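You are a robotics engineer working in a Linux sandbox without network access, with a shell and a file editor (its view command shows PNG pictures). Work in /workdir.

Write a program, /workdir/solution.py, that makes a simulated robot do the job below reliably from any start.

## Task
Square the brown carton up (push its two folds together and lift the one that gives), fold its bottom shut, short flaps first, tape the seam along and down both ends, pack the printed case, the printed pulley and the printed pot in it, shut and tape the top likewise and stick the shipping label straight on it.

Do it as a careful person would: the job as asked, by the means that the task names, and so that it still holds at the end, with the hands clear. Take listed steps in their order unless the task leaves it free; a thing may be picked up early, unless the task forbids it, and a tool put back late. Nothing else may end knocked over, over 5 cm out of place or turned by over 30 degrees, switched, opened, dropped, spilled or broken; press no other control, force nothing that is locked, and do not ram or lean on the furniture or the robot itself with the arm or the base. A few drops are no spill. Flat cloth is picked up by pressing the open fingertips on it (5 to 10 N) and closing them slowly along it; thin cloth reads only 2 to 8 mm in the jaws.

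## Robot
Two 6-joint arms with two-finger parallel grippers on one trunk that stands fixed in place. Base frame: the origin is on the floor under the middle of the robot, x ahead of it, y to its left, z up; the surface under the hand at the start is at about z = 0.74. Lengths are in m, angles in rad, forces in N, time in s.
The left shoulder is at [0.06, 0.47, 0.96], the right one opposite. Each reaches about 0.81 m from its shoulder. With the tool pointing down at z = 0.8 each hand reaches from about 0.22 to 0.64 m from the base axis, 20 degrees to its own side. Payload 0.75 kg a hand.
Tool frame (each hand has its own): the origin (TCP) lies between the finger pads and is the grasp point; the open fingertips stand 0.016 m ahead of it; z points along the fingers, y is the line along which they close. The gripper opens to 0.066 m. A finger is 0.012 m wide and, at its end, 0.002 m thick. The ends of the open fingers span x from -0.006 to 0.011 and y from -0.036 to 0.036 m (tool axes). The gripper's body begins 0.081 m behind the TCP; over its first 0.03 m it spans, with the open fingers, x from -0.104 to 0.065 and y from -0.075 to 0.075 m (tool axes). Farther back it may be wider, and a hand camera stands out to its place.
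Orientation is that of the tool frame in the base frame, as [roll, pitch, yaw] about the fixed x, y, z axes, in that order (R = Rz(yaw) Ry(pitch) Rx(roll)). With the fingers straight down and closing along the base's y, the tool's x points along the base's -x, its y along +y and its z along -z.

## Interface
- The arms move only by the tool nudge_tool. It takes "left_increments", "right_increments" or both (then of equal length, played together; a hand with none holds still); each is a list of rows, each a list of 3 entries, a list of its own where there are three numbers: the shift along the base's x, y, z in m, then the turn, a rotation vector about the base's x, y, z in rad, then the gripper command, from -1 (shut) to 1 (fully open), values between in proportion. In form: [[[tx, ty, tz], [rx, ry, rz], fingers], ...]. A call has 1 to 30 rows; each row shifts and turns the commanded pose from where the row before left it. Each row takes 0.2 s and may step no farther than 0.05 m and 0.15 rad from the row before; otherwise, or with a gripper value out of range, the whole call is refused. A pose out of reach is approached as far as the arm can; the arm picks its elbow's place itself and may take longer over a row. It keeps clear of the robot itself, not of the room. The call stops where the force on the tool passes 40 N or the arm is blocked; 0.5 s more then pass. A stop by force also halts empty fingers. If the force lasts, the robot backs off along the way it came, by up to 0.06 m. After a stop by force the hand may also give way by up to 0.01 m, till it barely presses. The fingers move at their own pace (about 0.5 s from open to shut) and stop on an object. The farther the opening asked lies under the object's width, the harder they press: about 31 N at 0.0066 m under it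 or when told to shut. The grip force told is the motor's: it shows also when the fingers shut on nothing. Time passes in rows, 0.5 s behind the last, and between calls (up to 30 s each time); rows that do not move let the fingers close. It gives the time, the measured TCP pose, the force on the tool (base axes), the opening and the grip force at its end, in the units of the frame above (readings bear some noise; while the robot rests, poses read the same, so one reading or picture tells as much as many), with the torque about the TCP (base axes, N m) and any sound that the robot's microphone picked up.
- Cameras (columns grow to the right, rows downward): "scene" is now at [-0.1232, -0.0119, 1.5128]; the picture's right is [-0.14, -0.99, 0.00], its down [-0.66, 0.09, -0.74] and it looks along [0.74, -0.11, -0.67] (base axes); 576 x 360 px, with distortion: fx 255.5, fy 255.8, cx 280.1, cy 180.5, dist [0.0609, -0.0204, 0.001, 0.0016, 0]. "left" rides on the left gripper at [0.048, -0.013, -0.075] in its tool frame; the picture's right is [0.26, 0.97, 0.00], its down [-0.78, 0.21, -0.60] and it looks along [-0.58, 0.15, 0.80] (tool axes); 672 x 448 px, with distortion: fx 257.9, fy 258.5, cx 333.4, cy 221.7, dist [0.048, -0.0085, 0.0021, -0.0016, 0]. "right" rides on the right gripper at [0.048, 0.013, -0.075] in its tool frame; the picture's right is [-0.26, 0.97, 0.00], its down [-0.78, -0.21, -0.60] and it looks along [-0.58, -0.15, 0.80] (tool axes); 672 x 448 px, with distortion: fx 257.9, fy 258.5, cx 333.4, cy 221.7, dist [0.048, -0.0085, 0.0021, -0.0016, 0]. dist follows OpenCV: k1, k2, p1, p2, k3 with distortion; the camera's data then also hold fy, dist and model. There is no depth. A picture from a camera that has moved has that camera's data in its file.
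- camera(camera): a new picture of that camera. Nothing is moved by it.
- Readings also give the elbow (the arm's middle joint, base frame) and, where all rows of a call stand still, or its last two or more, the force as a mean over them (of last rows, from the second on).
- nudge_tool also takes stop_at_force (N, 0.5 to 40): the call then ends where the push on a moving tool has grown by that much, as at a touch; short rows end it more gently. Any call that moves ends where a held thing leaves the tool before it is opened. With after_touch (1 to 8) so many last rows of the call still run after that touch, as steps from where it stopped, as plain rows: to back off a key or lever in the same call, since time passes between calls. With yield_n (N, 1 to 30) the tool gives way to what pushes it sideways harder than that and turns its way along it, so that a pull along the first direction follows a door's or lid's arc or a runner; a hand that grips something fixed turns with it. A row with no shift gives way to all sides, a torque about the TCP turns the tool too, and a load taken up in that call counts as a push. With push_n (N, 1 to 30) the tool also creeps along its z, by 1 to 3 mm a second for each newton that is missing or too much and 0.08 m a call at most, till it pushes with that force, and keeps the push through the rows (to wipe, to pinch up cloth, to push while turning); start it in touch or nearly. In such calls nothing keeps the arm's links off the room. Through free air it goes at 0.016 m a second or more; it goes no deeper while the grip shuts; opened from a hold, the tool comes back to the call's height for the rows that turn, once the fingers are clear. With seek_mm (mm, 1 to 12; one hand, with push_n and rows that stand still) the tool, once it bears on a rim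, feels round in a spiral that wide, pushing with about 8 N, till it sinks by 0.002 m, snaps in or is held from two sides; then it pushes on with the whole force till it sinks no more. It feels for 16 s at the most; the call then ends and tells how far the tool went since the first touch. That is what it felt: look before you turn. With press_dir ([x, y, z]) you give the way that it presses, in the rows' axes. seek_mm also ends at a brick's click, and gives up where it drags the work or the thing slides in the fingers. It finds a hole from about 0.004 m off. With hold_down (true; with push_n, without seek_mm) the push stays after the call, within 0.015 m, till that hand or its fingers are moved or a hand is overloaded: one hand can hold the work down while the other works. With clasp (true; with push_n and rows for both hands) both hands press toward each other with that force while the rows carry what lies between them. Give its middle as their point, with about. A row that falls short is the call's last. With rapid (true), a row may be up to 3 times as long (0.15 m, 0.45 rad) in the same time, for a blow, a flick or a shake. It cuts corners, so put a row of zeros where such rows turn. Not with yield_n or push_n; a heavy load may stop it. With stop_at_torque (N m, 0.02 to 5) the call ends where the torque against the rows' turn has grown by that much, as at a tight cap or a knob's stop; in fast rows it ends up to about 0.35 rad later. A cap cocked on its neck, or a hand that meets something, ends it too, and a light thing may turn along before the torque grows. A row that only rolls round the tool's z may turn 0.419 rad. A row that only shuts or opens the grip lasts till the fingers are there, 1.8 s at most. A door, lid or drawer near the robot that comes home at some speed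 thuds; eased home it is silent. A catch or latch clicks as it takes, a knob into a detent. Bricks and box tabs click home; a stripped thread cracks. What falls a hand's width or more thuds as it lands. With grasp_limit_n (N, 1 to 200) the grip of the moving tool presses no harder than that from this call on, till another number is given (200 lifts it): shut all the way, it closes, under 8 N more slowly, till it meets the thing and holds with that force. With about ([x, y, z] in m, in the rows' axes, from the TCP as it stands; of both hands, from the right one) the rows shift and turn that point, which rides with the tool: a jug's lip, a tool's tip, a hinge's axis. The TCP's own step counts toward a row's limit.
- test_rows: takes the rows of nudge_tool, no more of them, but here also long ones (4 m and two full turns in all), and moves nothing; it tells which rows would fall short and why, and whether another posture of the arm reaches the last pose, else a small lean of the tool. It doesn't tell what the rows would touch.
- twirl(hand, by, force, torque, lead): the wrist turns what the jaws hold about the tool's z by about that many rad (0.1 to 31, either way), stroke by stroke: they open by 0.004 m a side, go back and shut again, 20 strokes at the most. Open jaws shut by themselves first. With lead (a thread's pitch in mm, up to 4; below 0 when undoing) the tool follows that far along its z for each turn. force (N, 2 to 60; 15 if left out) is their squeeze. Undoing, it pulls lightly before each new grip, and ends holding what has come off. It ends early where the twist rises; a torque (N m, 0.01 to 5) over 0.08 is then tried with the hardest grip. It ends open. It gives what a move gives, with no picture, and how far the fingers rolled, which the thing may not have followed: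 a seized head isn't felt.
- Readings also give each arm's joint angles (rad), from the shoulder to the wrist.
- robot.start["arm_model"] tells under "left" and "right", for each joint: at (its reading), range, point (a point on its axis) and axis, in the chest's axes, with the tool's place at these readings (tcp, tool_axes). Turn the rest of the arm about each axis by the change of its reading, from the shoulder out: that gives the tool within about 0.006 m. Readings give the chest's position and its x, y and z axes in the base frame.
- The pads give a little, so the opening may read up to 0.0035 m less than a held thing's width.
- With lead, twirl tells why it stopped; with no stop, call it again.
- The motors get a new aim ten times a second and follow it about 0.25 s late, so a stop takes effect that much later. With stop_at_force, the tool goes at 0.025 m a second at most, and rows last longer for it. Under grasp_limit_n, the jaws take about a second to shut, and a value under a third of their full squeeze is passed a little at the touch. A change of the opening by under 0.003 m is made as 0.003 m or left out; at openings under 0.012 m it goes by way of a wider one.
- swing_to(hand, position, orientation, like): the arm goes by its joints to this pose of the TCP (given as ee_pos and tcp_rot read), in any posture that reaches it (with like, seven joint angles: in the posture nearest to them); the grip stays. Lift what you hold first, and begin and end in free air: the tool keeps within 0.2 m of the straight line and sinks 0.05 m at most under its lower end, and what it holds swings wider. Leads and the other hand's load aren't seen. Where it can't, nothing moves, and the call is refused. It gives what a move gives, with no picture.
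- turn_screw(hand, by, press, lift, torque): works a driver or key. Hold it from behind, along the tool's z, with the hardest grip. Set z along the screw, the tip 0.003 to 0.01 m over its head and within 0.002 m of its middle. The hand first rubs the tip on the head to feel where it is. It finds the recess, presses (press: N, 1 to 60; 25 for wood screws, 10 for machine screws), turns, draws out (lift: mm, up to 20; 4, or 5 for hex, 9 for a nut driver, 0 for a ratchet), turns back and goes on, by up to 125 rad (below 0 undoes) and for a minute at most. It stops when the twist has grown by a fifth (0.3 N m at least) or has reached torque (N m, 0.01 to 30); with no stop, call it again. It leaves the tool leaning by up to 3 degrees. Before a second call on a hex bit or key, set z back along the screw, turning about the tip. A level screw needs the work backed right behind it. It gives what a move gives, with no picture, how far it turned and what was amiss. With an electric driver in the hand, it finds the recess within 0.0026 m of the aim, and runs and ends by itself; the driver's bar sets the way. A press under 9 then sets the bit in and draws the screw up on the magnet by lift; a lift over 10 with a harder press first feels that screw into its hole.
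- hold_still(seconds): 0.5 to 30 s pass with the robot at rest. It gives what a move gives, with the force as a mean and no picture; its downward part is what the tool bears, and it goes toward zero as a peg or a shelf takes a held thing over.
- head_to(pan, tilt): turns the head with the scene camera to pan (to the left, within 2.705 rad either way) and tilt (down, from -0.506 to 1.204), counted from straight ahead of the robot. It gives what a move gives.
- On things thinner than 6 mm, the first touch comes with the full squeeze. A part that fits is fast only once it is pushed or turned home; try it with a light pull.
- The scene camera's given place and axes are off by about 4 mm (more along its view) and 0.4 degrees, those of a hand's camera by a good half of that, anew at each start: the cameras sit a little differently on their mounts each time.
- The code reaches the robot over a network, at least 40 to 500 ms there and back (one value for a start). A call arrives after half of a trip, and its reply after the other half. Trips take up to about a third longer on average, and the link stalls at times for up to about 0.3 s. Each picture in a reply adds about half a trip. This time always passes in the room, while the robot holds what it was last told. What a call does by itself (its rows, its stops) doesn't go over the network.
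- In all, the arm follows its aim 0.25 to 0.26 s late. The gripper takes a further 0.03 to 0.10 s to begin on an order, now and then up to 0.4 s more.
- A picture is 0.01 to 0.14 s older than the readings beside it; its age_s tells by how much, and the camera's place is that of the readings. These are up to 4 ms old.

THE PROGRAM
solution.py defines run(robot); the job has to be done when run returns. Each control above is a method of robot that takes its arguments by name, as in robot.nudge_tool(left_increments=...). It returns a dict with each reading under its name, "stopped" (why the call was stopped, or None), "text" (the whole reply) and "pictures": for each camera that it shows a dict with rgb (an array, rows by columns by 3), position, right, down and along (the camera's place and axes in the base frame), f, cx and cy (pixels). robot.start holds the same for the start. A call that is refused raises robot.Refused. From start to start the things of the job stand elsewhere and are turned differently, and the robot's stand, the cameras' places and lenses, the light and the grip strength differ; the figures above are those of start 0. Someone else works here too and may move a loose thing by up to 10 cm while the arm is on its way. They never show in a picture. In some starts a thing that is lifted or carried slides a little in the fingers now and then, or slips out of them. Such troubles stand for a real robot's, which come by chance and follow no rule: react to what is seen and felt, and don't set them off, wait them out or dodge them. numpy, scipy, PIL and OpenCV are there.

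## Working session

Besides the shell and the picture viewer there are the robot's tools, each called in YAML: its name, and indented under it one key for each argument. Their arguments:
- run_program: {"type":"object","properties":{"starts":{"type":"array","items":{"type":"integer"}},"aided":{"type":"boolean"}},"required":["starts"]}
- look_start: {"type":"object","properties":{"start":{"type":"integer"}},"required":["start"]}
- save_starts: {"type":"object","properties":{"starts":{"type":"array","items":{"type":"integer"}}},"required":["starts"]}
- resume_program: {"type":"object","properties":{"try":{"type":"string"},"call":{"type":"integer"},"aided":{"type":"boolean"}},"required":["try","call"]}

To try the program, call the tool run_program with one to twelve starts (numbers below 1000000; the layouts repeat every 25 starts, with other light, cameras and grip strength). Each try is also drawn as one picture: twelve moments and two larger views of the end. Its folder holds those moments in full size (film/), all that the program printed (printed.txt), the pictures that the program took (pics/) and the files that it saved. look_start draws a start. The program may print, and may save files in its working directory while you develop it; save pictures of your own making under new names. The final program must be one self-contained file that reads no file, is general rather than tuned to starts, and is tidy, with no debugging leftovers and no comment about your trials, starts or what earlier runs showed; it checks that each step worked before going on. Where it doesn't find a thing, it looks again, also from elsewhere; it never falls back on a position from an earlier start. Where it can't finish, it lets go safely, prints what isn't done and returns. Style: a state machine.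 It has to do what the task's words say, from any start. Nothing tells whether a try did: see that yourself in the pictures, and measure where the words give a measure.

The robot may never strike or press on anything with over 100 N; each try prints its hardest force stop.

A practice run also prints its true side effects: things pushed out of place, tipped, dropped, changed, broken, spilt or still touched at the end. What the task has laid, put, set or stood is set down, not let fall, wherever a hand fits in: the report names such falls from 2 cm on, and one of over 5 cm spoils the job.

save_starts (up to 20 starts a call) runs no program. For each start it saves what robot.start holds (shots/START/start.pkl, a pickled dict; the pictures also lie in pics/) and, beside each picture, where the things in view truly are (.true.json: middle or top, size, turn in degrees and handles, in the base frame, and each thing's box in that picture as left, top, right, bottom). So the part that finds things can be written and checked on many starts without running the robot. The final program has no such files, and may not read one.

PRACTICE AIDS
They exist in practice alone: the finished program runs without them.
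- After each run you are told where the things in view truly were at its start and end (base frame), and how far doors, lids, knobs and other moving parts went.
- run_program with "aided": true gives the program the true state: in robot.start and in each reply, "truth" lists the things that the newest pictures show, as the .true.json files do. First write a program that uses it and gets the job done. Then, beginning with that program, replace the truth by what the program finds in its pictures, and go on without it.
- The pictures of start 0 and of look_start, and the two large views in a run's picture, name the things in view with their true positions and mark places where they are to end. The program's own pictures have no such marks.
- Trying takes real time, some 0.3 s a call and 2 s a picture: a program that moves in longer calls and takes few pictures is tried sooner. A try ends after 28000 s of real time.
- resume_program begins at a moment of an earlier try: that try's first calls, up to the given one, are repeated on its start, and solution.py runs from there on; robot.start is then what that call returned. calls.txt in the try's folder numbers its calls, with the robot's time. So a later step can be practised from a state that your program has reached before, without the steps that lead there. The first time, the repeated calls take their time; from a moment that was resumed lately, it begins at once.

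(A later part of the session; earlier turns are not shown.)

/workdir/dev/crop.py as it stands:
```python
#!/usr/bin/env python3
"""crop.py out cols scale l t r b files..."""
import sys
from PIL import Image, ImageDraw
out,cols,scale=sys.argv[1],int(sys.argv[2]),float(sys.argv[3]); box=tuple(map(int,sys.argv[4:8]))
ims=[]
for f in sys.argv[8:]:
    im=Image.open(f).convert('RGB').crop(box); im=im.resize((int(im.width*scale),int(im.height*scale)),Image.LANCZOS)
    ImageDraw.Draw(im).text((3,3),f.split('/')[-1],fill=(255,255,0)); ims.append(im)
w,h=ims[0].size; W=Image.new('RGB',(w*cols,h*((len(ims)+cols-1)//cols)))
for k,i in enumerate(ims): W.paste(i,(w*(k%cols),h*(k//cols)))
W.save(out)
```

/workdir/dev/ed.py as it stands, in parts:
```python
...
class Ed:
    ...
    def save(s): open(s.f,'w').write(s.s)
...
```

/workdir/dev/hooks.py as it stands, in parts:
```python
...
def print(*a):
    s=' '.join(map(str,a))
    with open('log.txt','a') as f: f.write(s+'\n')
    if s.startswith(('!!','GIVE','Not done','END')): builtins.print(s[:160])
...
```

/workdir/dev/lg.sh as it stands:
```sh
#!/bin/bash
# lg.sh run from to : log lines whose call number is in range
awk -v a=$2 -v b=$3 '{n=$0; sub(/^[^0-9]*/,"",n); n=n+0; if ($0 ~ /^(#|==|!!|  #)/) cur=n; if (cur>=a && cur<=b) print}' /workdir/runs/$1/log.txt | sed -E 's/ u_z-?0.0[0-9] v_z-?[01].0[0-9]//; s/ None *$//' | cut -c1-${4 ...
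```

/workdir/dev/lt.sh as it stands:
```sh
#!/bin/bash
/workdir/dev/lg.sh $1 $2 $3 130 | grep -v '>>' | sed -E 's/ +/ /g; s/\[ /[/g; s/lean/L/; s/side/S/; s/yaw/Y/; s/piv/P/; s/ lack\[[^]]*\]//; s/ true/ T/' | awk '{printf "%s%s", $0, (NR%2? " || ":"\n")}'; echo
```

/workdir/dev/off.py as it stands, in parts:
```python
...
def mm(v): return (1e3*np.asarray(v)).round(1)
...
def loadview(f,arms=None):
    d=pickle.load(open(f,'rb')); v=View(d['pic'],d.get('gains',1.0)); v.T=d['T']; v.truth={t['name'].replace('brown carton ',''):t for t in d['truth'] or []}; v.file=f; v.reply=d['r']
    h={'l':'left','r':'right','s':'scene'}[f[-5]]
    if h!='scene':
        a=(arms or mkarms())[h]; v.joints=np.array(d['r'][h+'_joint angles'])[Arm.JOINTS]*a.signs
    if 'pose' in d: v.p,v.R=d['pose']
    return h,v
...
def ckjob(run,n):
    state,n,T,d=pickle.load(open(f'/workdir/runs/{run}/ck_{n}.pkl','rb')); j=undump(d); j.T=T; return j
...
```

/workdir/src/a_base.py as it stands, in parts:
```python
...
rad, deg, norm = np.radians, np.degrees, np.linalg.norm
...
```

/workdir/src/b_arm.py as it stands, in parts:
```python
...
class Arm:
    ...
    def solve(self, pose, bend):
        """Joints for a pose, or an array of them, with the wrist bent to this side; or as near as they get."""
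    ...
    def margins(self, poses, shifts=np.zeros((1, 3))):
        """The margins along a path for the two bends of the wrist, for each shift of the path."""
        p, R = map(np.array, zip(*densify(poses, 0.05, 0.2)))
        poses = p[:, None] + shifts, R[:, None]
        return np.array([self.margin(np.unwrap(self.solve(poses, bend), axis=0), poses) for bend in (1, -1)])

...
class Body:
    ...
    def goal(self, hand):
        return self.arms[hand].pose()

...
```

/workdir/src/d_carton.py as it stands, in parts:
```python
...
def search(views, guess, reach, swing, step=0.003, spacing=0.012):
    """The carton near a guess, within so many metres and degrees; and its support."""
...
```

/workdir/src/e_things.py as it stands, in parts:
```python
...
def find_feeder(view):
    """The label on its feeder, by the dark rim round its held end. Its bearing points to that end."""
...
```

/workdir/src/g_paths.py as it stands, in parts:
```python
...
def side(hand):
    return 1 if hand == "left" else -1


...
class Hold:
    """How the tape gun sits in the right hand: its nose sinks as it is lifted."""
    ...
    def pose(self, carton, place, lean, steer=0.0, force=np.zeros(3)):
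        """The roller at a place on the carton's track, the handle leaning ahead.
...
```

```bash
cd /workdir && dev/lt.sh 118_start21 204 218; dev/lt.sh 119_start18 262 282; python3 - <<'E'
from PIL import Image
import glob
ims=[Image.open(sorted(glob.glob(f'/workdir/runs/{r}/*_s.png'))[-1]).crop((200,120,460,340)).resize((780,660)) for r in ('118_start21','119_start18')]
m=Image.new('RGB',(1560,660)); [m.paste(i,(780*k,0)) for k,i in enumerate(ims)]; m.save('/tmp/m.png')
E
```

```text
#204 [140 -14] at[141 2 -15] st0 T[131 -2 -6] L61 S-1 Y1 P53 M0.38 w21.8 || #205 [136 -14] at[135 0 -14] st0 T[126 -3 -6] L61 S-1 Y1 P53 M0.32 w21.8
#206 [134 -14] at[134 0 -14] st0 T[124 -5 -5] L61 S-1 Y0 P52 M0.37 w21.8 || #207 [130 -14] at[133 1 -14] st0 T[124 -3 -5] L61 S-1 Y1 P53 M0.49 w21.8
#208 [128 -14] at[133 1 -14] st0 T[124 -4 -7] L59 S-1 Y1 P53 M0.61 w21.8 || #209 [125 -14] at[129 1 -14] st0 T[124 -1 -10] L58 S-2 Y1 P53 rip M0.68 w22.1
#210 [125 -23] at[128 0 -25] st0 T[124 -1 -21] L57 S-2 Y2 P54 rip M0.75 w22.1 || #211 [125 -32] at[126 0 -34] st0 T[125 -1 -34] L56 S-2 Y2 P54 M1.00 w22.4
#212 [125 -41] at[126 0 -38] st0 T[125 -1 -40] L55 S-2 Y2 P54 M0.90 w22.4 || #213 [125 -49] at[126 0 -48] st0 T[125 -2 -49] L55 S-2 Y2 P53 rip M0.96 w22.4
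#214 [154 -49] at[143 -2 -42] st0 T[141 -3 -44] L57 S-1 Y2 P54 M0.36 w22.4 || #216 off goal[144 0 52] read[140 0 52] T[152 0 47] L27 S-2 Y0 P54 C[-4 2]y0 snap M0.26 w22.4
== #216 t=364 put_gun || END wallB [19 10 5 7 7 10 9 12 12 14]

#262 [136 -14] at[135 0 -15] st0 T[139 -6 -16] L57 S-0 Y1 P49 M0.40 w22.3 || #263 [134 -14] at[134 1 -14] st0 T[136 -6 -15] L57 S-0 Y-0 P48 M0.42 w22.3
#264 [130 -14] at[131 0 -14] st0 T[133 -7 -15] L57 S0 Y0 P49 M0.39 w22.3 || #265 [128 -14] at[127 0 -15] st0 T[131 -8 -15] L57 S-0 Y-0 P48 M0.37 w22.3
#266 [125 -14] at[125 0 -14] st0 T[129 -6 -16] L56 S0 Y1 P49 M0.35 w22.3 || #267 [122 -14] at[121 0 -14] st0 T[125 -7 -16] L56 S-0 Y-0 P48 M0.34 w22.3
#268 [119 -14] at[121 1 -15] st0 T[125 -5 -16] L56 S-1 Y0 P49 M0.50 w22.3 || #269 [116 -14] at[119 1 -15] st0 T[125 -6 -17] L55 S-1 Y-0 P48 M0.60 w22.5
#270 [113 -14] at[114 1 -14] st0 T[123 -11 -20] L54 S-1 Y-2 P47 M0.66 w22.9 || #271 [110 -14] at[112 0 -14] st0 T[124 -10 -23] L53 S-2 Y-3 P47 M0.81 w23.0
#272 [107 -14] at[111 0 -14] st0 T[123 -12 -24] L52 S-2 Y-3 P46 M0.83 w23.2 || #273 [104 -14] at[109 1 -15] st0 T[125 -12 -28] L50 S-4 Y-5 P45 rip M1.02 w23.8
#274 [105 -23] at[107 0 -23] st0 T[124 -15 -36] L50 S-4 Y-6 P45 M1.10 w23.9 || #275 [105 -32] at[106 1 -32] st0 T[125 -15 -47] L49 S-5 Y-7 P44 M1.13 w24.1
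#276 [105 -41] at[106 0 -40] st0 T[125 -18 -56] L49 S-5 Y-8 P44 M1.15 w24.3 || #277 [105 -49] at[104 1 -46] st0 T[125 -15 -63] L49 S-6 Y-8 P44 M1.08 w24.5
#278 [134 -49] at[119 -2 -42] st0 T[132 -20 -54] L52 S-4 Y-8 P44 M0.40 w23.6 || #280 off goal[144 0 52] read[138 4 52] T[162 -13 44] L24 S0 Y-9 P45 C[-2 4]y-0 M0.20 w23.0
== #280 t=439 put_gun || END wallB [14 10 10 9 10 12 8 5 5 -1]
```

View /tmp/m.png

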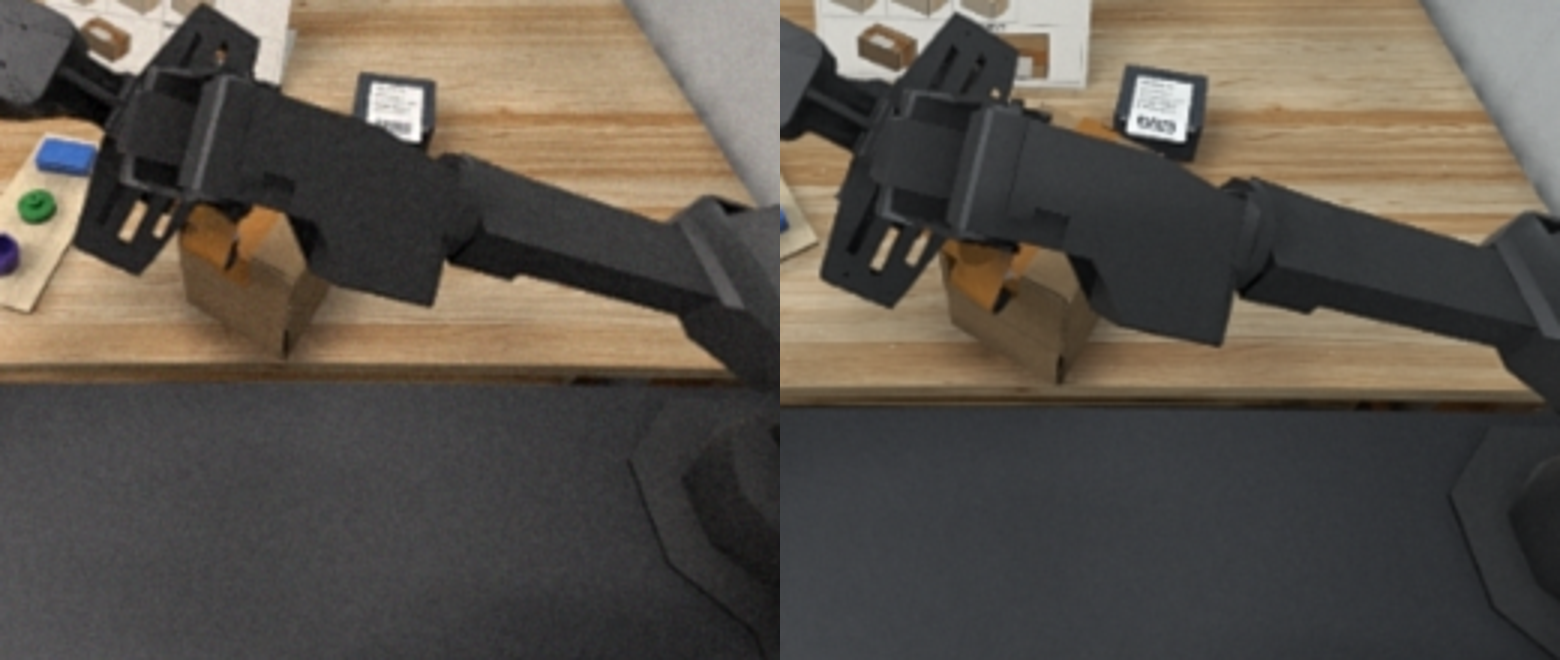

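```bash
cd /workdir && cat dev/plans.py; cat dev/off.py | sed -n 1,80p
```

```text
exec(open('/workdir/dev/off.py').read())
def f(c,e): return f'{c.centre[0]*100:.0f},{c.centre[1]*100:.0f},{deg(c.yaw):.0f}:{e:.1f}'.ljust(17)
for k in map(int,sys.argv[1:]):
    j=layout_job(k); o=f'{k:2d} '; t=time.time()
    try:
        g,j.slide,e=j.plan_opening(); o+=('  ' if j.is_at(g) else 'd ')+f(g,e); j.carton=tube=opened(g,j.slide,80)
        g,_,e=j.plan_closing(Carton((0.39,-0.06),rad(-30),-1,80),lambda c:j.room.clearance(shape(c))/0.015-1); o+='| '+f(g,e)+'%.1f '%j.reach([('left',stand_path(tube,g))])[0]; j.carton=g.folded(90,90).but(shear=90); j.taped=1
        gp=gun_path(j.gun); a=j.body.arms['right']; rs=np.sign(a.solve(gp[0],1)[5]); o+='g%.1f '%(a.margins(gp+swung(gp[-1],Hold().pose(j.carton,*TAPE_WAY[0]),rs))[0,0]/0.2)
        g,j.slot_side,e=j.plan_packing(Carton((0.39,0.03),rad(-30),1,90,j.carton.flaps)); g2,_,e2=j.choose_place(clasp,g,np.arange(-40,11,5),check=lambda c:min(j.reach(turning_paths(j.carton,c).items()))); o+='| '+f(g,e)+'%.1f '%j.reach(turning_paths(j.carton,g2).items())[0]; j.carton=g2
        g,j.slot_side,e=j.plan_packing(j.carton,lambda c:j.drag_way(c)[1]+0.5); o+='  ' if j.is_at(g) else 't '; j.carton=g
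        for n in j.unpacked: j.room.boxes.pop(n)
        j.unpacked=[]
        g,_,e=j.plan_closing(j.carton,lambda c:j.drag_way(c)[1]+0.5); o+='| '+('  ' if j.is_at(g) else 't ')+f(g,e); j.carton=g.folded(90,90); j.taped=2
        o+='g%.1f '%(a.margins(gp+swung(gp[-1],Hold().pose(j.carton,*TAPE_WAY[0]),rs))[0,0]/0.2)
        w,g=j.plan_labelling(); o+='| '+('  ' if j.is_at(g) else 'd ')+f(g,j.reach(labelling(g,w[0])[1])[0])+'%.1f'%j.reach([('right',peeling_path(j.label,*w))])[0]
    except Failed as e: o+='FAIL'
    print(o,'%.0fs'%(time.time()-t),flush=True)
import glob,pickle,sys,time,os
for f in sorted(glob.glob('/workdir/src/*.py')): exec(compile(open(f).read(),f,'exec'))
np.set_printoptions(precision=2,suppress=True,linewidth=200)
def mm(v): return (1e3*np.asarray(v)).round(1)
MODEL=pickle.load(open('/workdir/shots/0/start.pkl','rb'))['arm_model']
def mkarms():
    A={h:Arm(h,MODEL[h],vec(0,0,0.96)) for h in HANDS}
    for a in A.values(): a.goal=a.q=np.zeros(6)
    return A
def loadview(f,arms=None):
    d=pickle.load(open(f,'rb')); v=View(d['pic'],d.get('gains',1.0)); v.T=d['T']; v.truth={t['name'].replace('brown carton ',''):t for t in d['truth'] or []}; v.file=f; v.reply=d['r']
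    h={'l':'left','r':'right','s':'scene'}[f[-5]]
    if h!='scene':
        a=(arms or mkarms())[h]; v.joints=np.array(d['r'][h+'_joint angles'])[Arm.JOINTS]*a.signs
    if 'pose' in d: v.p,v.R=d['pose']
    return h,v
def hsv(v): return cv2.cvtColor(v.rgb,cv2.COLOR_RGB2HSV)
def true_carton(T,seen=None):
    """centre, R, shear"""
    S={k:v for k,v in T.items() if seen is None or k in seen}
    th=S['left wall']['now'] if 'left wall' in S else 180-S['back wall']['now'] if 'back wall' in S else S['right wall']['now'] if 'right wall' in S else 90
    e=vec(np.cos(rad(th)),0,np.sin(rad(th))); P=[];Q=[];D=[];E=[]; f=-0.075*e
    M={'front':(f,0.0505,-X),'back':(f+0.15*e,0.0505,X),'left':(f+0.075*e-0.11*X,0.0465,e),'right':(f+0.075*e+0.11*X,0.0465,-e)}
    for s_,(p,hv,ax) in M.items():
        for n,sg in (('bottom',-1),('top',1)):
            t=S.get(f'{s_} {n} flap')
            if t: P.append(p+sg*hv*Y); Q.append(t['pivot']); D.append(-sg*ax); E.append(t['axis'])
    if len(P)<2: return None
    for n in ('left wall','back wall'):
        if n in S: D.append(-Y); E.append(S[n]['axis'])
    P,Q,D,E=map(np.array,(P,Q,D,E))
    R=Rotation.align_vectors(np.vstack([Q-Q.mean(0),0.05*E]),np.vstack([P-P.mean(0),0.05*D]))[0].as_matrix()
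    return Q.mean(0)-R@P.mean(0),R,th
def overlay(v,c,scale=3,box=None,im=None):
    pts,_=c.edges(0.006); pts=pts[~c.hides(pts,v.p)]
    if im is None: im=cv2.resize(v.rgb,None,fx=scale,fy=scale,interpolation=cv2.INTER_CUBIC)
    for p in (v.project(pts)+0.5)*scale-0.5: cv2.circle(im,(int(round(p[0])),int(round(p[1]))),1,(0,255,255),-1)
    return im if box is None else im[box[1]*scale:box[3]*scale,box[0]*scale:box[2]*scale]
class FakeRobot:
    start=pickle.load(open('/workdir/shots/0/start.pkl','rb'))
def layout_job(k):
    L=pickle.load(open('/workdir/dev/L.pkl','rb'))[k]; T=L['T']; j=Job(FakeRobot()); c,R,th=true_carton(T)
    j.carton=Carton(c,bearing(R[:,0]),0,2); j.room.front,back=L['lim']; j.room.put("leaflet", vec(back + 0.1, 0, 0), 0, (0.2, 1.2), 1.0)
    g=L['gun'] or (vec(0.42,-0.34,0.769),0.0)
    if 'red tape gun' in T: g=vec(*T['red tape gun']['centre']),rad(T['red tape gun']['yaw'])
    t=T['shipping label']; G=globals(); old=G['find_gun'],G['find_part'],G['find_feeder']
    G['find_gun']=lambda v:g; G['find_part']=lambda v,n,f=0.749:(vec(*T['printed '+n]['centre'][:2],f),rad(T['printed '+n]['yaw'])); G['find_feeder']=lambda v:(vec(*t['centre']),rad(t['yaw']+90),1)
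    j.note_things(None); G['find_gun'],G['find_part'],G['find_feeder']=old
    for h in HANDS: j.body.arms[h].goal=j.body.arms[h].resting()
    return j
def undump(o):
    if isinstance(o,tuple) and len(o)==3 and isinstance(o[0],str) and o[0]=='obj':
        x=object.__new__(globals()[o[1]]); x.__dict__.update(undump(o[2])); return x
    if isinstance(o,dict): return {k:undump(v) for k,v in o.items()}
    if isinstance(o,(list,tuple)): return type(o)(undump(v) for v in o)
    return o
def ckjob(run,n):
    state,n,T,d=pickle.load(open(f'/workdir/runs/{run}/ck_{n}.pkl','rb')); j=undump(d); j.T=T; return j
def true_gun(G):
    c=vec(*G['centre']); d=vec(*G['handles'][0])-c
    R1=Rotation.align_vectors([unit(d),0.01*unit(np.cross(d,Z+0.1*X))],[unit([-0.094,-0.016,0]),0.01*Y])[0].as_matrix()
    C=Rotation.from_rotvec(np.outer(rad(np.arange(-180,180,0.5)),unit(d))).as_matrix()@R1
    e=np.abs(deg(np.arccos(np.clip(C[:,2,2],-1,1)))-G['tilt'])+np.abs(deg(wrap(np.arctan2(C[:,1,0],C[:,0,0])-rad(G['yaw']))))*np.hypot(C[:,0,0],C[:,1,0])*2
    return c,C[e.argmin()],e.min()
```

```bash
cd /workdir && cat > /tmp/t.py <<'E'
exec(open('/workdir/dev/off.py').read())
for run,n in (('117_start18',245),('117_start21',188),('117_start20',175),('117_start17',187),('117_start22',459),('117_start18',683)):
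    j=ckjob(run,n); K=j.carton; a=j.body.arms['right']; print(run,n,K.centre,deg(K.yaw))
    for lean in (47,56,65,72,80,88):
        o=f'  {lean}'
        for z in (-0.014,-0.049):
            p=Hold().pose(K,(0.14,0,z),lean); q=a.solve(p,np.sign(a.goal[4])); o+=f' p{p[0]} q{q} m{a.margins([p])[:,0]}'
        print(o)
E
OMP_NUM_THREADS=1 python3 /tmp/t.py; grep -n "ROLLER\|HUB\|HANDLE" src/*.py | head
```

```text
117_start18 245 [ 0.37 -0.04  0.87] -30.07522903643708
  47 p[0.15 0.1  1.07] q[ 1.72  0.65  0.89 -1.03  1.48  0.39] m[0.29 0.29] p[0.15 0.1  1.03] q[ 1.72  0.66  1.   -1.04  1.42  0.49] m[0.41 0.41]
  56 p[0.13 0.11 1.05] q[ 1.77  0.79  0.79 -1.15  1.56  0.36] m[0.19 0.19] p[0.13 0.11 1.01] q[ 1.77  0.8   0.88 -1.15  1.51  0.45] m[0.28 0.28]
  65 p[0.11 0.12 1.02] q[ 1.82  0.93  0.67 -1.27  1.63  0.3 ] m[0.1 0.1] p[0.11 0.12 0.99] q[ 1.82  0.95  0.75 -1.26  1.6   0.39] m[0.16 0.16]
  72 p[0.1  0.13 1.  ] q[ 1.84  1.05  0.57 -1.36  1.67  0.24] m[0.04 0.04] p[0.1  0.13 0.97] q[ 1.84  1.08  0.64 -1.35  1.65  0.33] m[0.08 0.08]
  80 p[0.09 0.13 0.97] q[ 1.86  1.18  0.48 -1.46  1.71  0.18] m[-0.03 -0.03] p[0.09 0.13 0.94] q[ 1.86  1.24  0.48 -1.45  1.7   0.24] m[-0.02 -0.02]
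  88 p[0.08 0.14 0.95] q[ 1.87  1.26  0.48 -1.56  1.73  0.16] m[-0.08 -0.08] p[0.08 0.14 0.91] q[ 1.87  1.32  0.48 -1.55  1.73  0.22] m[-0.1 -0.1]
117_start21 188 [ 0.38 -0.05  0.87] -31.444742588606346
  47 p[0.15 0.09 1.07] q[ 1.71  0.62  0.94 -1.03  1.48  0.42] m[0.34 0.33] p[0.15 0.09 1.03] q[ 1.71  0.63  1.04 -1.04  1.42  0.52] m[0.47 0.41]
  56 p[0.13 0.1  1.05] q[ 1.76  0.76  0.84 -1.15  1.56  0.38] m[0.25 0.25] p[0.13 0.1  1.01] q[ 1.76  0.77  0.93 -1.15  1.52  0.48] m[0.34 0.32]
  65 p[0.12 0.11 1.02] q[ 1.8   0.9   0.74 -1.26  1.63  0.33] m[0.15 0.15] p[0.12 0.11 0.99] q[ 1.8   0.92  0.81 -1.26  1.6   0.42] m[0.22 0.22]
  72 p[0.11 0.12 1.  ] q[ 1.83  1.01  0.66 -1.35  1.67  0.28] m[0.09 0.09] p[0.11 0.12 0.97] q[ 1.83  1.04  0.71 -1.34  1.65  0.37] m[0.13 0.13]
  80 p[0.1  0.13 0.97] q[ 1.84  1.14  0.55 -1.45  1.71  0.21] m[0.02 0.02] p[0.1  0.13 0.94] q[ 1.84  1.19  0.56 -1.45  1.7   0.28] m[0.03 0.03]
  88 p[0.09 0.13 0.95] q[ 1.85  1.26  0.48 -1.55  1.74  0.16] m[-0.04 -0.04] p[0.09 0.13 0.91] q[ 1.85  1.32  0.48 -1.54  1.74  0.22] m[-0.1 -0.1]
117_start20 175 [ 0.39 -0.05  0.87] -31.444742588606346
  47 p[0.16 0.09 1.07] q[ 1.69  0.62  0.94 -1.03  1.47  0.41] m[0.34 0.33] p[0.16 0.09 1.03] q[ 1.69  0.63  1.04 -1.04  1.41  0.51] m[0.46 0.42]
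  56 p[0.14 0.1  1.05] q[ 1.75  0.75  0.85 -1.15  1.55  0.38] m[0.25 0.25] p[0.14 0.1  1.01] q[ 1.75  0.77  0.94 -1.15  1.5   0.48] m[0.34 0.33]
  65 p[0.12 0.12 1.02] q[ 1.79  0.89  0.75 -1.26  1.62  0.33] m[0.16 0.16] p[0.12 0.12 0.99] q[ 1.79  0.92  0.82 -1.26  1.59  0.42] m[0.22 0.22]
  72 p[0.11 0.12 1.  ] q[ 1.81  1.    0.66 -1.35  1.66  0.28] m[0.1 0.1] p[0.11 0.12 0.97] q[ 1.81  1.04  0.72 -1.35  1.64  0.37] m[0.13 0.13]
  80 p[0.1  0.13 0.97] q[ 1.83  1.14  0.56 -1.46  1.7   0.22] m[0.03 0.03] p[0.1  0.13 0.94] q[ 1.83  1.19  0.58 -1.45  1.69  0.29] m[0.03 0.03]
  88 p[0.1  0.13 0.95] q[ 1.84  1.26  0.48 -1.56  1.73  0.16] m[-0.04 -0.04] p[0.1  0.13 0.91] q[ 1.84  1.32  0.48 -1.55  1.73  0.22] m[-0.1 -0.1]
117_start17 187 [ 0.39 -0.06  0.87] -31.158263691040933
  47 p[0.17 0.08 1.07] q[ 1.68  0.57  1.03 -1.03  1.43  0.44] m[0.44 0.35] p[0.17 0.08 1.03] q[ 1.68  0.59  1.12 -1.05  1.38  0.53] m[0.57 0.44]
  56 p[0.15 0.1  1.05] q[ 1.74  0.7   0.95 -1.15  1.51  0.42] m[0.36 0.32] p[0.15 0.1  1.01] q[ 1.74  0.72  1.03 -1.16  1.47  0.51] m[0.45 0.36]
  65 p[0.13 0.11 1.02] q[ 1.78  0.82  0.87 -1.26  1.58  0.38] m[0.27 0.25] p[0.13 0.11 0.99] q[ 1.78  0.86  0.93 -1.26  1.56  0.47] m[0.34 0.28]
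  72 p[0.12 0.11 1.  ] q[ 1.81  0.93  0.81 -1.35  1.63  0.35] m[0.21 0.2 ] p[0.12 0.11 0.97] q[ 1.81  0.97  0.85 -1.35  1.61  0.43] m[0.25 0.22]
  80 p[0.11 0.12 0.97] q[ 1.82  1.05  0.74 -1.45  1.68  0.31] m[0.15 0.15] p[0.11 0.12 0.94] q[ 1.82  1.1   0.75 -1.44  1.67  0.37] m[0.12 0.12]
  88 p[0.1  0.12 0.95] q[ 1.84  1.17  0.67 -1.54  1.71  0.25] m[0.05 0.05] p[0.1  0.12 0.91] q[ 1.84  1.24  0.64 -1.54  1.71  0.3 ] m[-0.02 -0.02]
117_start22 459 [ 0.42 -0.09  0.79] -27.744916046787825
  47 p[0.19 0.04 1.  ] q[ 1.64  0.43  1.52 -1.12  1.18  0.7 ] m[0.79 0.61] p[0.19 0.04 0.96] q[ 1.64  0.48  1.56 -1.16  1.14  0.79] m[0.75 0.69]
  56 p[0.17 0.05 0.98] q[ 1.71  0.55  1.46 -1.23  1.3   0.72] m[0.67 0.54] p[0.17 0.05 0.94] q[ 1.71  0.61  1.49 -1.25  1.27  0.81] m[0.61 0.56]
  65 p[0.15 0.06 0.95] q[ 1.76  0.69  1.39 -1.32  1.4   0.72] m[0.54 0.43] p[0.15 0.06 0.92] q[ 1.76  0.75  1.4  -1.33  1.39  0.8 ] m[0.47 0.45]
  72 p[0.14 0.07 0.93] q[ 1.79  0.79  1.33 -1.38  1.48  0.71] m[0.43 0.35] p[0.14 0.07 0.89] q[ 1.79  0.86  1.33 -1.39  1.47  0.78] m[0.36 0.36]
  80 p[0.13 0.07 0.9 ] q[ 1.81  0.92  1.26 -1.46  1.56  0.69] m[0.3  0.27] p[0.13 0.07 0.87] q[ 1.81  1.    1.23 -1.46  1.56  0.74] m[0.22 0.22]
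  88 p[0.12 0.08 0.88] q[ 1.83  1.05  1.18 -1.53  1.64  0.65] m[0.17 0.17] p[0.12 0.08 0.84] q[ 1.83  1.14  1.13 -1.53  1.64  0.69] m[0.08 0.08]
117_start18 683 [ 0.4  -0.08  0.79] -31.946922782961295
  47 p[0.17 0.06 1.  ] q[ 1.68  0.55  1.31 -1.08  1.31  0.67] m[0.67 0.52] p[0.17 0.06 0.96] q[ 1.68  0.59  1.36 -1.1   1.27  0.76] m[0.63 0.57]
  56 p[0.15 0.08 0.98] q[ 1.73  0.69  1.22 -1.17  1.42  0.65] m[0.54 0.41] p[0.15 0.08 0.94] q[ 1.73  0.73  1.25 -1.19  1.39  0.73] m[0.49 0.44]
  65 p[0.14 0.09 0.95] q[ 1.78  0.83  1.11 -1.27  1.52  0.62] m[0.39 0.31] p[0.14 0.09 0.92] q[ 1.78  0.89  1.13 -1.27  1.5   0.69] m[0.33 0.33]
  72 p[0.13 0.09 0.93] q[ 1.8   0.95  1.02 -1.34  1.59  0.58] m[0.27 0.24] p[0.13 0.09 0.89] q[ 1.8   1.01  1.02 -1.34  1.57  0.64] m[0.21 0.21]
  80 p[0.12 0.1  0.9 ] q[ 1.82  1.09  0.92 -1.42  1.66  0.52] m[0.14 0.14] p[0.12 0.1  0.87] q[ 1.82  1.16  0.88 -1.42  1.65  0.56] m[0.06 0.06]
  88 p[0.11 0.1  0.88] q[ 1.83  1.23  0.8  -1.51  1.72  0.45] m[-0.01 -0.01] p[0.11 0.1  0.84] q[ 1.83  1.33  0.72 -1.51  1.72  0.47] m[-0.1 -0.1]
src/e_things.py:11:HUB, HANDLE, ROLLER = vec(0.035, 0.008, 0), vec(-0.094, -0.016, 0), vec(0.141, -0.05, 0)
src/e_things.py:56:        if long_hub < 0.026 < long_handle and abs(norm((hub - handle)[:2]) - norm(HUB - HANDLE)) < 0.015:
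src/e_things.py:57:            yaw = bearing(hub - handle) - bearing(HUB - HANDLE)
src/e_things.py:58:            return vec(*((hub + handle - about_z(yaw) @ (HUB + HANDLE)) / 2)[:2], TABLE + 0.029), yaw
src/e_things.py:70:            return vec(*(middle - about_z(bearing(way)) @ HANDLE)[:2], TABLE + 0.029), bearing(way)
src/g_paths.py:124:        self.roller = self.R @ (ROLLER - self.GRASP) if roller is None else roller
src/h_job.py:56:            room.put("gun handle", middle + about_z(yaw) @ HANDLE, yaw, (0.125, 0.03), TABLE + 0.045)
src/h_job.py:57:            room.put("gun roll", middle + about_z(yaw) @ HUB, yaw, (0.1, 0.1), TABLE + 0.058)
src/h_job.py:58:            room.put("gun roller", middle + about_z(yaw) @ ROLLER, yaw, (0.04, 0.04), TABLE + 0.058)
```

```bash
cd /workdir && dev/lt.sh 117_start18 256 282; echo; dev/lt.sh 117_start18 404 420;  echo; dev/lt.sh 117_start18 698 716
```

```text
#256 [104 12] at[107 0 8] st-1 T[107 -8 11] L48 S3 Y3 P48 M-0.56 w23.6 || #257 [111 12] at[124 -4 -7] st-1 T[154 -11 -25] L36 S1 Y0 P48 M0.31 w22.3
#258 [146 -14] at[143 6 -7] st0 T[147 0 -7] L56 S-1 Y-1 P48 M0.58 w22.1 || #259 [146 -14] at[143 3 -15] st0 T[146 -5 -14] L57 S-1 Y-1 P48 M0.39 w22.1
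#260 [143 -14] at[143 2 -16] st0 T[145 -5 -15] L57 S0 Y0 P49 M0.37 w22.1 || #261 [140 -14] at[141 0 -16] st0 T[143 -6 -14] L57 S-0 Y0 P49 M0.36 w22.1
#262 [136 -14] at[135 1 -15] st0 T[138 -6 -14] L57 S0 Y-0 P48 M0.37 w22.1 || #263 [134 -14] at[133 0 -15] st0 T[136 -7 -13] L57 S-0 Y0 P49 M0.34 w22.1
#264 [130 -14] at[131 1 -15] st0 T[133 -5 -12] L57 S-0 Y0 P49 M0.35 w22.1 || #265 [128 -14] at[127 0 -15] st0 T[132 -8 -15] L57 S0 Y-0 P48 M0.38 w22.1
#266 [125 -14] at[124 0 -14] st0 T[127 -6 -11] L57 S-0 Y0 P49 M0.39 w22.1 || #267 [122 -14] at[123 0 -14] st0 T[126 -7 -14] L57 S0 Y-0 P48 M0.44 w22.1
#268 [119 -14] at[122 1 -14] st0 T[125 -6 -14] L57 S-1 Y-1 P48 M0.52 w22.1 || #269 [116 -14] at[119 1 -14] st0 T[124 -9 -15] L56 S-1 Y-1 P47 M0.58 w22.5
#270 [113 -14] at[116 1 -14] st0 T[125 -12 -20] L54 S-1 Y-3 P46 M0.63 w22.9 || #271 [110 -14] at[111 0 -14] st0 T[125 -12 -25] L52 S-2 Y-3 P46 M0.70 w23.2
#272 [107 -14] at[110 0 -15] st0 T[125 -11 -26] L52 S-2 Y-2 P47 M0.87 w23.4 || #273 [104 -14] at[108 1 -15] st0 T[124 -13 -27] L51 S-4 Y-5 P45 rip M1.02 w23.8
#274 [106 -2] at[107 0 -4] st0 T[125 -15 -17] L50 S-4 Y-6 P45 M1.07 w23.9 || #275 [106 -12] at[107 1 -9] st0 T[125 -15 -22] L50 S-4 Y-6 P45 M0.93 w23.9
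#276 [106 -22] at[106 0 -19] st0 T[125 -13 -33] L50 S-5 Y-6 P45 M1.07 w23.9 || #277 [106 -32] at[106 0 -30] st0 T[124 -15 -43] L50 S-5 Y-7 P44 M1.04 w23.9
#278 [106 -42] at[106 0 -40] st0 T[126 -15 -55] L49 S-5 Y-7 P44 M1.10 w23.9 || #279 [133 -42] at[119 -2 -38] st0 T[136 -17 -51] L52 S-4 Y-7 P45 M0.37 w23.8
#281 off goal[144 0 52] read[138 3 50] T[163 -11 45] L25 S-0 Y-8 P45 C[-3 4]y-0 M0.19 w23.2 || == #281 t=440 put_gun


#404 [128 -14] at[128 0 -14] st0 T[130 -5 -15] L57 S0 Y-2 P48 M0.25 w22.3 || #405 [125 -14] at[125 -1 -15] st0 T[128 -4 -16] L57 S0 Y-1 P49 M0.30 w22.3
#406 [122 -14] at[122 0 -14] st0 T[124 -5 -15] L57 S0 Y-2 P48 M0.28 w22.3 || #407 [119 -14] at[122 1 -15] st0 T[124 -3 -15] L57 S0 Y-1 P48 M0.37 w22.3
#408 [116 -14] at[119 1 -15] st0 T[124 -5 -17] L55 S-1 Y-3 P47 M0.48 w22.7 || #409 [113 -14] at[115 -1 -14] st0 T[125 -7 -22] L53 S-1 Y-2 P48 M0.65 w23.0
#410 [110 -14] at[113 1 -15] st0 T[125 -6 -25] L52 S-1 Y-3 P47 M0.79 w23.2 || #411 [107 -14] at[110 1 -16] st0 T[125 -7 -28] L51 S-3 Y-5 P46 M0.95 w23.6
#412 [104 -14] at[108 1 -15] st0 T[126 -10 -29] L50 S-4 Y-7 P45 rip M1.07 w23.9 || #413 [107 -2] at[107 -1 -4] st0 T[124 -11 -18] L50 S-5 Y-9 P45 rip M0.94 w24.1
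#414 [107 -12] at[107 0 -9] st0 T[126 -11 -24] L49 S-5 Y-9 P44 M0.97 w24.1 || #415 [107 -22] at[106 2 -18] st0 T[125 -10 -33] L49 S-5 Y-9 P44 M1.02 w24.1
#416 [107 -32] at[106 0 -31] st0 T[125 -11 -45] L49 S-5 Y-9 P44 rip M1.12 w24.1 || #417 [107 -42] at[106 0 -40] st0 T[126 -13 -55] L49 S-5 Y-9 P44 M1.03 w24.1
#418 [133 -42] at[121 -2 -36] st0 T[136 -15 -50] L52 S-4 Y-9 P44 M0.35 w23.8 || #420 off goal[144 0 52] read[138 2 51] T[164 -9 43] L24 S1 Y-8 P45 C[-2 4]y0 snap M0.20 w23.2
== #420 t=629 put_gun || 

#698 [143 -14] at[142 0 -15] st0 T[139 5 -11] L59 S-1 Y0 P51 M0.32 w22.1 || #699 [140 -14] at[141 1 -16] st0 T[139 6 -12] L58 S-1 Y0 P51 M0.37 w22.1
#700 [136 -14] at[136 0 -15] st0 T[134 5 -11] L58 S-1 Y0 P51 M0.33 w22.1 || #701 [134 -14] at[133 0 -14] st0 T[131 6 -10] L58 S-1 Y1 P51 M0.30 w22.1
#702 [130 -14] at[131 0 -13] st0 T[130 6 -11] L57 S-1 Y1 P51 M0.31 w22.1 || #703 [128 -14] at[127 1 -14] st0 T[125 6 -11] L58 S-1 Y0 P51 M0.35 w22.1
#704 [125 -14] at[127 1 -14] st0 T[123 5 -11] L58 S-1 Y0 P51 M0.50 w22.1 || #705 [122 -14] at[127 0 -16] st0 T[124 4 -12] L57 S-1 Y1 P51 M0.60 w22.1
#706 [119 -14] at[120 0 -14] st0 T[125 6 -19] L55 S-1 Y1 P51 M0.70 w22.9 || #707 [116 -14] at[117 0 -14] st0 T[123 6 -19] L54 S-1 Y1 P51 M0.66 w23.0
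#708 [113 -14] at[117 1 -15] st0 T[124 7 -23] L53 S-2 Y1 P51 rip M0.91 w23.0 || #709 [115 -2] at[116 0 -5] st0 T[124 6 -13] L53 S-2 Y1 P51 M1.10 w23.2
#710 [115 -12] at[117 1 -7] st0 T[124 8 -14] L53 S-2 Y2 P52 M0.82 w23.2 || #711 [115 -22] at[116 2 -19] st0 T[125 7 -27] L52 S-2 Y2 P51 rip M0.93 w23.2
#712 [115 -32] at[116 0 -31] st0 T[124 7 -39] L52 S-2 Y2 P51 M1.02 w23.2 || #713 [115 -42] at[116 0 -42] st0 T[124 7 -50] L52 S-3 Y1 P51 rip M1.01 w23.2
#714 [142 -42] at[130 -3 -37] st0 T[137 2 -46] L54 S-2 Y-0 P51 M0.45 w23.2 || #716 off goal[144 0 52] read[139 4 53] T[159 11 44] L25 S-2 Y-1 P51 C[-3 3]y-0 snap M0.04 w23.0
== #716 t=1093 put_gun || 
```

```bash
cd /workdir && python3 - <<'E'
import re,glob
# all rips with their true lateral offsets
import collections
H=collections.Counter(); N=collections.Counter()
for f in glob.glob('runs/1[01]*/log.txt'):
    for l in open(f):
        l=re.sub(r'\[ +','[',re.sub(' +',' ',l))
        m=re.search(r'true\[(-?\d+) (-?\d+) (-?\d+)\] lean(\S+) side(\S+) yaw(\S+) piv(\S+)(.*)',l)
        if m:
            x,y,z=map(int,m.groups()[:3])
            if -105<x<105 and z<13:
                k=abs(y)//2*2; N[k]+=1; H[k]+='rip' in m[8]
for k in sorted(N): print(k,N[k],H[k])
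E
```

```text
0 372 211
2 392 208
4 276 149
6 117 64
8 53 32
10 42 18
12 24 13
14 10 3
16 8 4
18 10 0
20 4 0
22 6 0
24 5 0
26 4 0
28 9 0
30 4 0
32 2 0
```

```bash
cd /workdir && dev/lg.sh 117_start18 735 767 200; dev/lg.sh 117_start18 575 600 200
```

```text
#735 feeder [ 617 -201  815] 1.07
#735 tape [13 10 11 11 12  6] 0.168 21 [15 16 15 14 14 14] 
== #735 t=1133 place_shut
#735 goal C[470 -10]y-34s88 ((25, -1), 18) 
#739 check [ 1 -1  0] 0.23 0.373  T:[403 -78 792] y148 s87 T95/93/90/90
#739 far [0 0 0] 0.844 0.375  T:[403 -78 792] y148 s87 T95/93/90/90
#744 see C[469  -9]y-30s88 0.415 
== #744 t=1153 take_label
#747 label [ 618 -188  815] -14 0.642 0.317 T[ 616 -190  815]y-104t0
#751 again [10 -2  0] 0.321
!! FAILED 751 take_label the feeder has been moved
== #751 t=1166 recover
== #758 t=1179 take_stock
#759 feeder [ 617 -201  815] 1.07
#760 see C[469  -9]y-30s88 0.417 
#760 see C[469  -9]y-30s88 0.417 
== #760 t=1179 place_shut
#760 goal C[469  -9]y-30s88 ((25, -1), 18) 
== #760 t=1179 take_label
#763 label [ 618 -189  815] -14 0.677 0.32 T[ 616 -190  815]y-104t0
#767 again [10 -2  0] 0.319
!! FAILED 767 take_label the feeder has been moved
== #767 t=1193 recover
GIVE UP recover
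END
#575 near l:lag[-5  1 -2] F[-4  1 16] r:lag[ 1  1 -1] F[ 5  4 12]  T:[401 -80 792] y151 s87 B90/90/90/90 T95/93/90/90
#578 both l:lag[-5  4 -1] F[-5  7 24] r:lag[ 1  0 -1] F[ 4  4 12]  T:[401 -80 792] y151 s87 B90/90/90/90 T95/93/90/90
#580 held l:lag[-4  3 -1] F[-4  8 24] r:lag[ 1 -1 -3] F[-5 -1 -8]  T:[401 -81 792] y151 s87 B90/90/90/90 T95/93/90/90
#581 see C[394 -87]y-29s88 0.399  T:[401 -81 792] y151 s87 B90/90/90/90 T95/93/90/90
== #581 t=910 take_gun
#584 gun [12  5  0] -7.67 [0.475, -0.382, 0.769] -8
#586 gun [-1  1  0] -7.71 [0.475, -0.382, 0.769] -8
#588 gun width 0.0218 14.5
!! FAILED 590 take_gun an arm was stopped: stopped in row 1 (right hand): the held thing left the tool; the commanded pose is now the measured one
== #590 t=926 recover
== #599 t=944 take_stock
#600 feeder [ 617 -201  815] 1.07
```

```bash
cd /workdir && dev/lg.sh 117_start18 29 75 170;  dev/lg.sh 117_start18 122 156 170
```

```text
#29 survey [1062, 388] 0.446 0.351 [ 1 -4  0] 
#29 feeder [ 617 -201  815] 1.11
== #29 t=43 place_flat
#29 goal C[430 -50]y-98s2 0.1 1 
#33 check [-6 -6  0] -2.86 0.429  T:[462 -40 747] y-98 s2
#38 see C[429 -49]y-100s2 0.461 
== #38 t=68 open_up
#43 check [0 0 0] -0.211 0.462  T:[431 -45 745] y-99 s2
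#48 touch l:lag[1 1 5] F[-6  4 10] r:lag[2 1 5] F[-10  -7  17]  T:[431 -45 745] y-99 s2
#49 0.03 r:lag[-1 -1 -1] F[-4 -2 -6]  T:[431 -45 745] y-99 s2
#50 0.022 r:lag[-1  0  1] F[-8 -3  4]  T:[431 -45 746] y-99 s2
#51 0.014 r:lag[ 2 -1  0] F[-8 -4  3]  T:[431 -45 747] y-99 s2
#52 0.008 r:lag[-1  0  0] F[-5 -3  4]  T:[431 -45 747] y-99 s2
#53 in l:lag[1 1 5] F[-9  6 15] r:lag[-1 -1  0] F[-8 -4  3]  T:[432 -37 747] y-100 s2
#54 press l:lag[1 1 5] F[-4 13 16] r:lag[1 1 0] F[-12 -18   5]  T:[434 -34 746] y-100 s2
#55 given 0.0236 l:lag[ 0 -3  5] F[-9 11 13] r:lag[-2 14  6] F[-2 -1 -7]  T:[434 -38 746] y-99 s2
#57 45 l:lag[ -9 -18   6] F[-11   9   3] r:lag[-1 11  4] F[-9 -6 -1]  T:[426 -86 746] y-99 s2
#58 65 l:lag[ -6 -12   7] F[-1  2  7] r:lag[-3  9  1] F[-10  -8  -2]  T:[ 428 -108  747] y-98 s2
#59 85 l:lag[-5 -9  7] F[1 1 5] r:lag[-5  7 -3] F[-10  -8  -2]  T:[ 430 -129  747] y-97 s2
#60 away l:lag[-2  1 -4] F[10 -4 -5] r:lag[-4  7 -2] F[-9 -8  0]  T:[ 429 -119  747] y-97 s2
#61 100 r:lag[-4  3 -2] F[-11 -12  -3]  T:[ 429 -119  746] y-96 s2
#62 115 r:lag[-5  3 -3] F[-12 -14  -2]  T:[ 429 -119  747] y-97 s2
#63 125 r:lag[-4  4 -3] F[-13 -15  -2]  T:[ 429 -119  747] y-97 s2
#64 135 r:lag[-5  3 -2] F[-15 -18  -1]  T:[ 429 -119  747] y-97 s2
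#65 off r:lag[-1  0  0] F[-2 -1 -6]  T:[ 429 -119  746] y-97 s2
#67 see C[435 -58]y-95s82 0.231 
#67 see C[ 285 -184]y-98s92 0.296 
!! FAILED 67 open_up the carton is not to be seen as it should be
== #67 t=115 recover
== #74 t=126 take_stock
#75 feeder [ 617 -201  815] 1.09
#128 see C[383 -45]y-31s76 0.596  T:[383 -37 867] y-35 s90
== #128 t=222 place_open
#128 goal C[383 -45]y-31s76 0.693  T:[383 -37 867] y-35 s90
== #128 t=222 fold_short
#134 check [-1  1  0] 0.23 0.467  T:[384 -43 867] y-30 s77
#135 2 l:lag[-7 -2  3] F[-9 13  2] r:lag[ 7 -6  8] F[ -9 -12  -1]  T:[384 -44 866] y-30 s77 B25/22/-4/-2
#136 4 l:lag[ 5 -4 24] F[ 0  0 22] r:lag[ 8  0 26] F[ 9  0 24]  T:[390 -41 866] y-30 s81 B63/62/-13/-12
!! FAILED 137 fold_short an arm was stopped: stopped in row 3 (left hand): the force on the tool passed its limit at 41 N (the readings are from after the stop); the comm
== #137 t=239 recover
== #146 t=258 take_stock
#147 feeder [ 617 -201  815] 1.05
#148 see C[380 -35]y-31s84 0.513 
== #148 t=258 place_open
#148 goal C[380 -35]y-31s84 0.476 
== #148 t=258 fold_short
#152 check [1 0 0] -0.211 0.382  T:[382 -31 867] y-29 s83 B37/36/-8/-3
#152 far [-9  5  0] -1.36 0.382  T:[382 -31 867] y-29 s83 B37/36/-8/-3
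#153 2 l:lag[0 0 1] F[-6 12 -2] r:lag[ 0 -1  1] F[-15 -11  -6]  T:[382 -31 866] y-29 s83 B37/36/-8/-3
#154 4 l:lag[ 5  0 16] F[ 1  0 16] r:lag[ 3  1 18] F[ 9  3 21]  T:[384 -29 866] y-29 s84 B73/71/-12/-10
#155 6 l:lag[4 0 6] F[ 1 -2  8] r:lag[0 1 5] F[3 2 8]  T:[383 -31 866] y-29 s87 B128/128/-8/-3
#156 0.0085 0.0085 l:lag[ 0 -1  1] F[ 0 -1  6] r:lag[ 0 -2  0] F[-3 -1  5]  T:[381 -32 866] y-29 s87 B172/172/-8/-3
```

```bash
cd /workdir && grep -h " again \[" runs/*/log.txt | sed -E 's/ +/ /g' | tail -20; ls runs/117_start18/7[45]*.png; python3 dev/crop.py /tmp/m.png 3 3 260 100 420 220 runs/117_start18/745_s.png runs/117_start18/751_s.png runs/117_start22/$(grep " again \[" runs/117_start22/log.txt | head -1 | sed -E 's/#([0-9]+).*/\1/')_s.png; grep -h " given " runs/1[01]*/log.txt runs/09*/log.txt| sed -E 's/ +/ /g; s/.*given ([0-9.-]+).*r:lag(\[[^]]*\]).* s([0-9]+).*/\1 \2 s\3/' | sort -n | tr '\n' ';'
```

```text
#649 again [1 0 0] 0.422 None 
#437 again [1 0 0] 0.492 None 
#534 again [1 0 0] 0.413 None 
#712 again [ 5 -1 0] 0.414 None 
#751 again [10 -2 0] 0.321 None 
#767 again [10 -2 0] 0.319 None 
#519 again [0 0 0] 0.387 None 
runs/117_start18/744_s.png
runs/117_start18/745_s.png
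runs/117_start18/747_r.png
runs/117_start18/751_s.png
runs/117_start18/759_s.png
-0.0001 [ 0 -13 -7] s2;0.0005 [ 5 -11 1] s2;0.0110 [6 1 5] s32;0.0112 [ 3 -1 2] s31;0.0113 [4 2 4] s30;0.0118 [2 7 4] s32;0.0119 [-1 8 4] s32;0.0121 [2 4 4] s33;0.0121 [3 1 5] s31;0.0125 [3 1 5] s32;0.0126 [3 0 4] s32;0.0126 [3 2 5] s32;0.0127 [ 4 -1 5] s32;0.0127 [4 0 3] s32;0.0129 [2 2 4] s32;0.0129 [4 2 4] s32;0.0130 [ 0 -1 3] s31;0.0130 [4 4 6] s33;0.0132 [3 2 3] s31;0.0133 [4 3 7] s33;0.0133 [5 1 6] s33;0.0134 [3 0 5] s32;0.0136 [ 3 -1 7] s33;0.0136 [4 0 5] s32;0.0136 [4 1 8] s34;0.0136 [4 2 6] s33;0.0137 [ 4 -1 9] s34;0.0137 [4 0 8] s34;0.0139 [3 1 8] s34;0.0140 [1 4 3] s32;0.0142 [5 3 6] s33;0.0143 [0 3 5] s32;0.0143 [3 3 6] s34;0.0144 [2 1 4] s32;0.0146 [5 4 8] s33;0.0147 [3 1 6] s33;0.0151 [4 3 6] s33;0.0156 [ 6 -5 10] s35;0.0236 [-2 14 6] s2;0.0249 [-6 16 4] s2;grep: runs/09*/log.txt: No such file or directory
```

View /tmp/m.png

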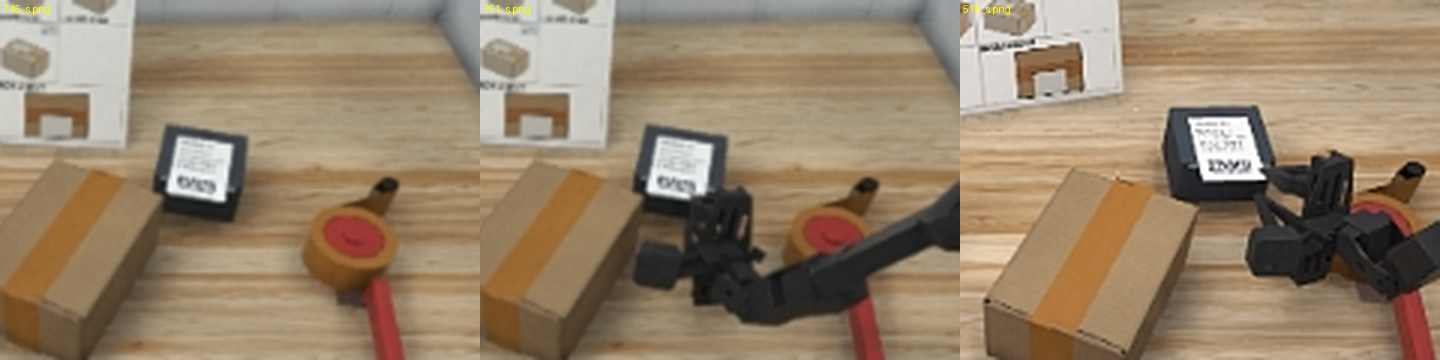

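```bash
cd /workdir && cat > /tmp/t.py <<'E'
exec(open('/workdir/dev/off.py').read())
import re
for f in sorted(glob.glob('runs/*/log.txt')):
    run=f[:-8]
    for l in open(f):
        m=re.match(r'#(\d+) again',l)
        if m:
            n=int(m[1]); S=sorted((int(g.split('/')[-1][:-6]),g) for g in glob.glob(run+'/*_s.pkl')); b=[g for k,g in S if k<n][-1]; a=[g for k,g in S if k==n][0]
            t=time.time(); B=find_feeder(loadview(b)[1]); A=find_feeder(loadview(a)[1]); print(run,n,mm(A[0]-B[0]),deg(A[1]-B[1]),B[2],A[2],time.time()-t)
E
OMP_NUM_THREADS=1 python3 /tmp/t.py; grep -h -B1 -E "^#[0-9]+ 4 l:" runs/1[01]*/log.txt | grep -v '^--' | sed -E 's/ +/ /g; s/\[ /[/g' | paste - - | sed -E 's/.* s([0-9]+) .*\t#[0-9]+ 4 l:lag\[-?[0-9]+ -?[0-9]+ (-?[0-9]+)\].*r:lag\[-?[0-9]+ -?[0-9]+ (-?[0-9]+)\].* s([0-9]+) (B[^ ]*)? ?(T[^ ]*)?.*/s\1 \2,\3 \5 \6/' | sort | awk '{printf "%s; ", $0}' | cut -c1-3000
```

```text
runs/107_start0 649 [0. 0. 0.] 0.0 1.3276422023773193 1.3281598091125488 1.291250228881836
runs/107_start3 437 [0. 0. 0.] 0.0 1.601335883140564 1.5690112113952637 1.2350876331329346
runs/108_start4 534 [ 3. -3.  0.] 4.0 1.2510963678359985 1.3230383396148682 1.2094523906707764
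runs/109_start8 712 [0. 0. 0.] 0.0 1.5018246173858643 1.498767375946045 1.1737902164459229
runs/117_start18 751 [0. 3. 0.] -3.999999999999999 1.109176516532898 1.0616092681884766 1.1833429336547852
runs/117_start18 767 [0. 3. 0.] -3.999999999999999 1.066038727760315 1.0157313346862793 1.2007052898406982
runs/117_start22 519 [0. 0. 0.] 0.0 1.4977201223373413 1.4908052682876587 1.199342966079712
s74 28,29  ; s75 24,28  ; s76 20,22  ; s77 24,26  ; s78 12,15  ; s78 16,20  ; s78 22,24  ; s78 23,23  ; s78 9,10  ; s79 15,18  ; s79 17,17  ; s79 19,19  ; s79 20,23  ; s79 23,17  ; s79 9,9  ; s80 16,20  ; s80 19,18  ; s80 21,20  ; s80 22,19  ; s80 22,21  ; s80 22,22  ; s80 26,24  ; s81 12,10  ; s81 22,22  ; s82 12,13  ; s82 19,24  ; s83 16,18  ; s84 11,16  ; s86 10,16  ; s87 24,17  ; s87 5,10  ; s87 6,10  ; s87 7,10  ; s87 7,3  ; s87 7,8  ; s87 8,10  ; s87 8,4  ; s87 8,5  ; s87 9,5  ; s88 6,14  ; s88 6,8  ; s88 7,16  ; 
```

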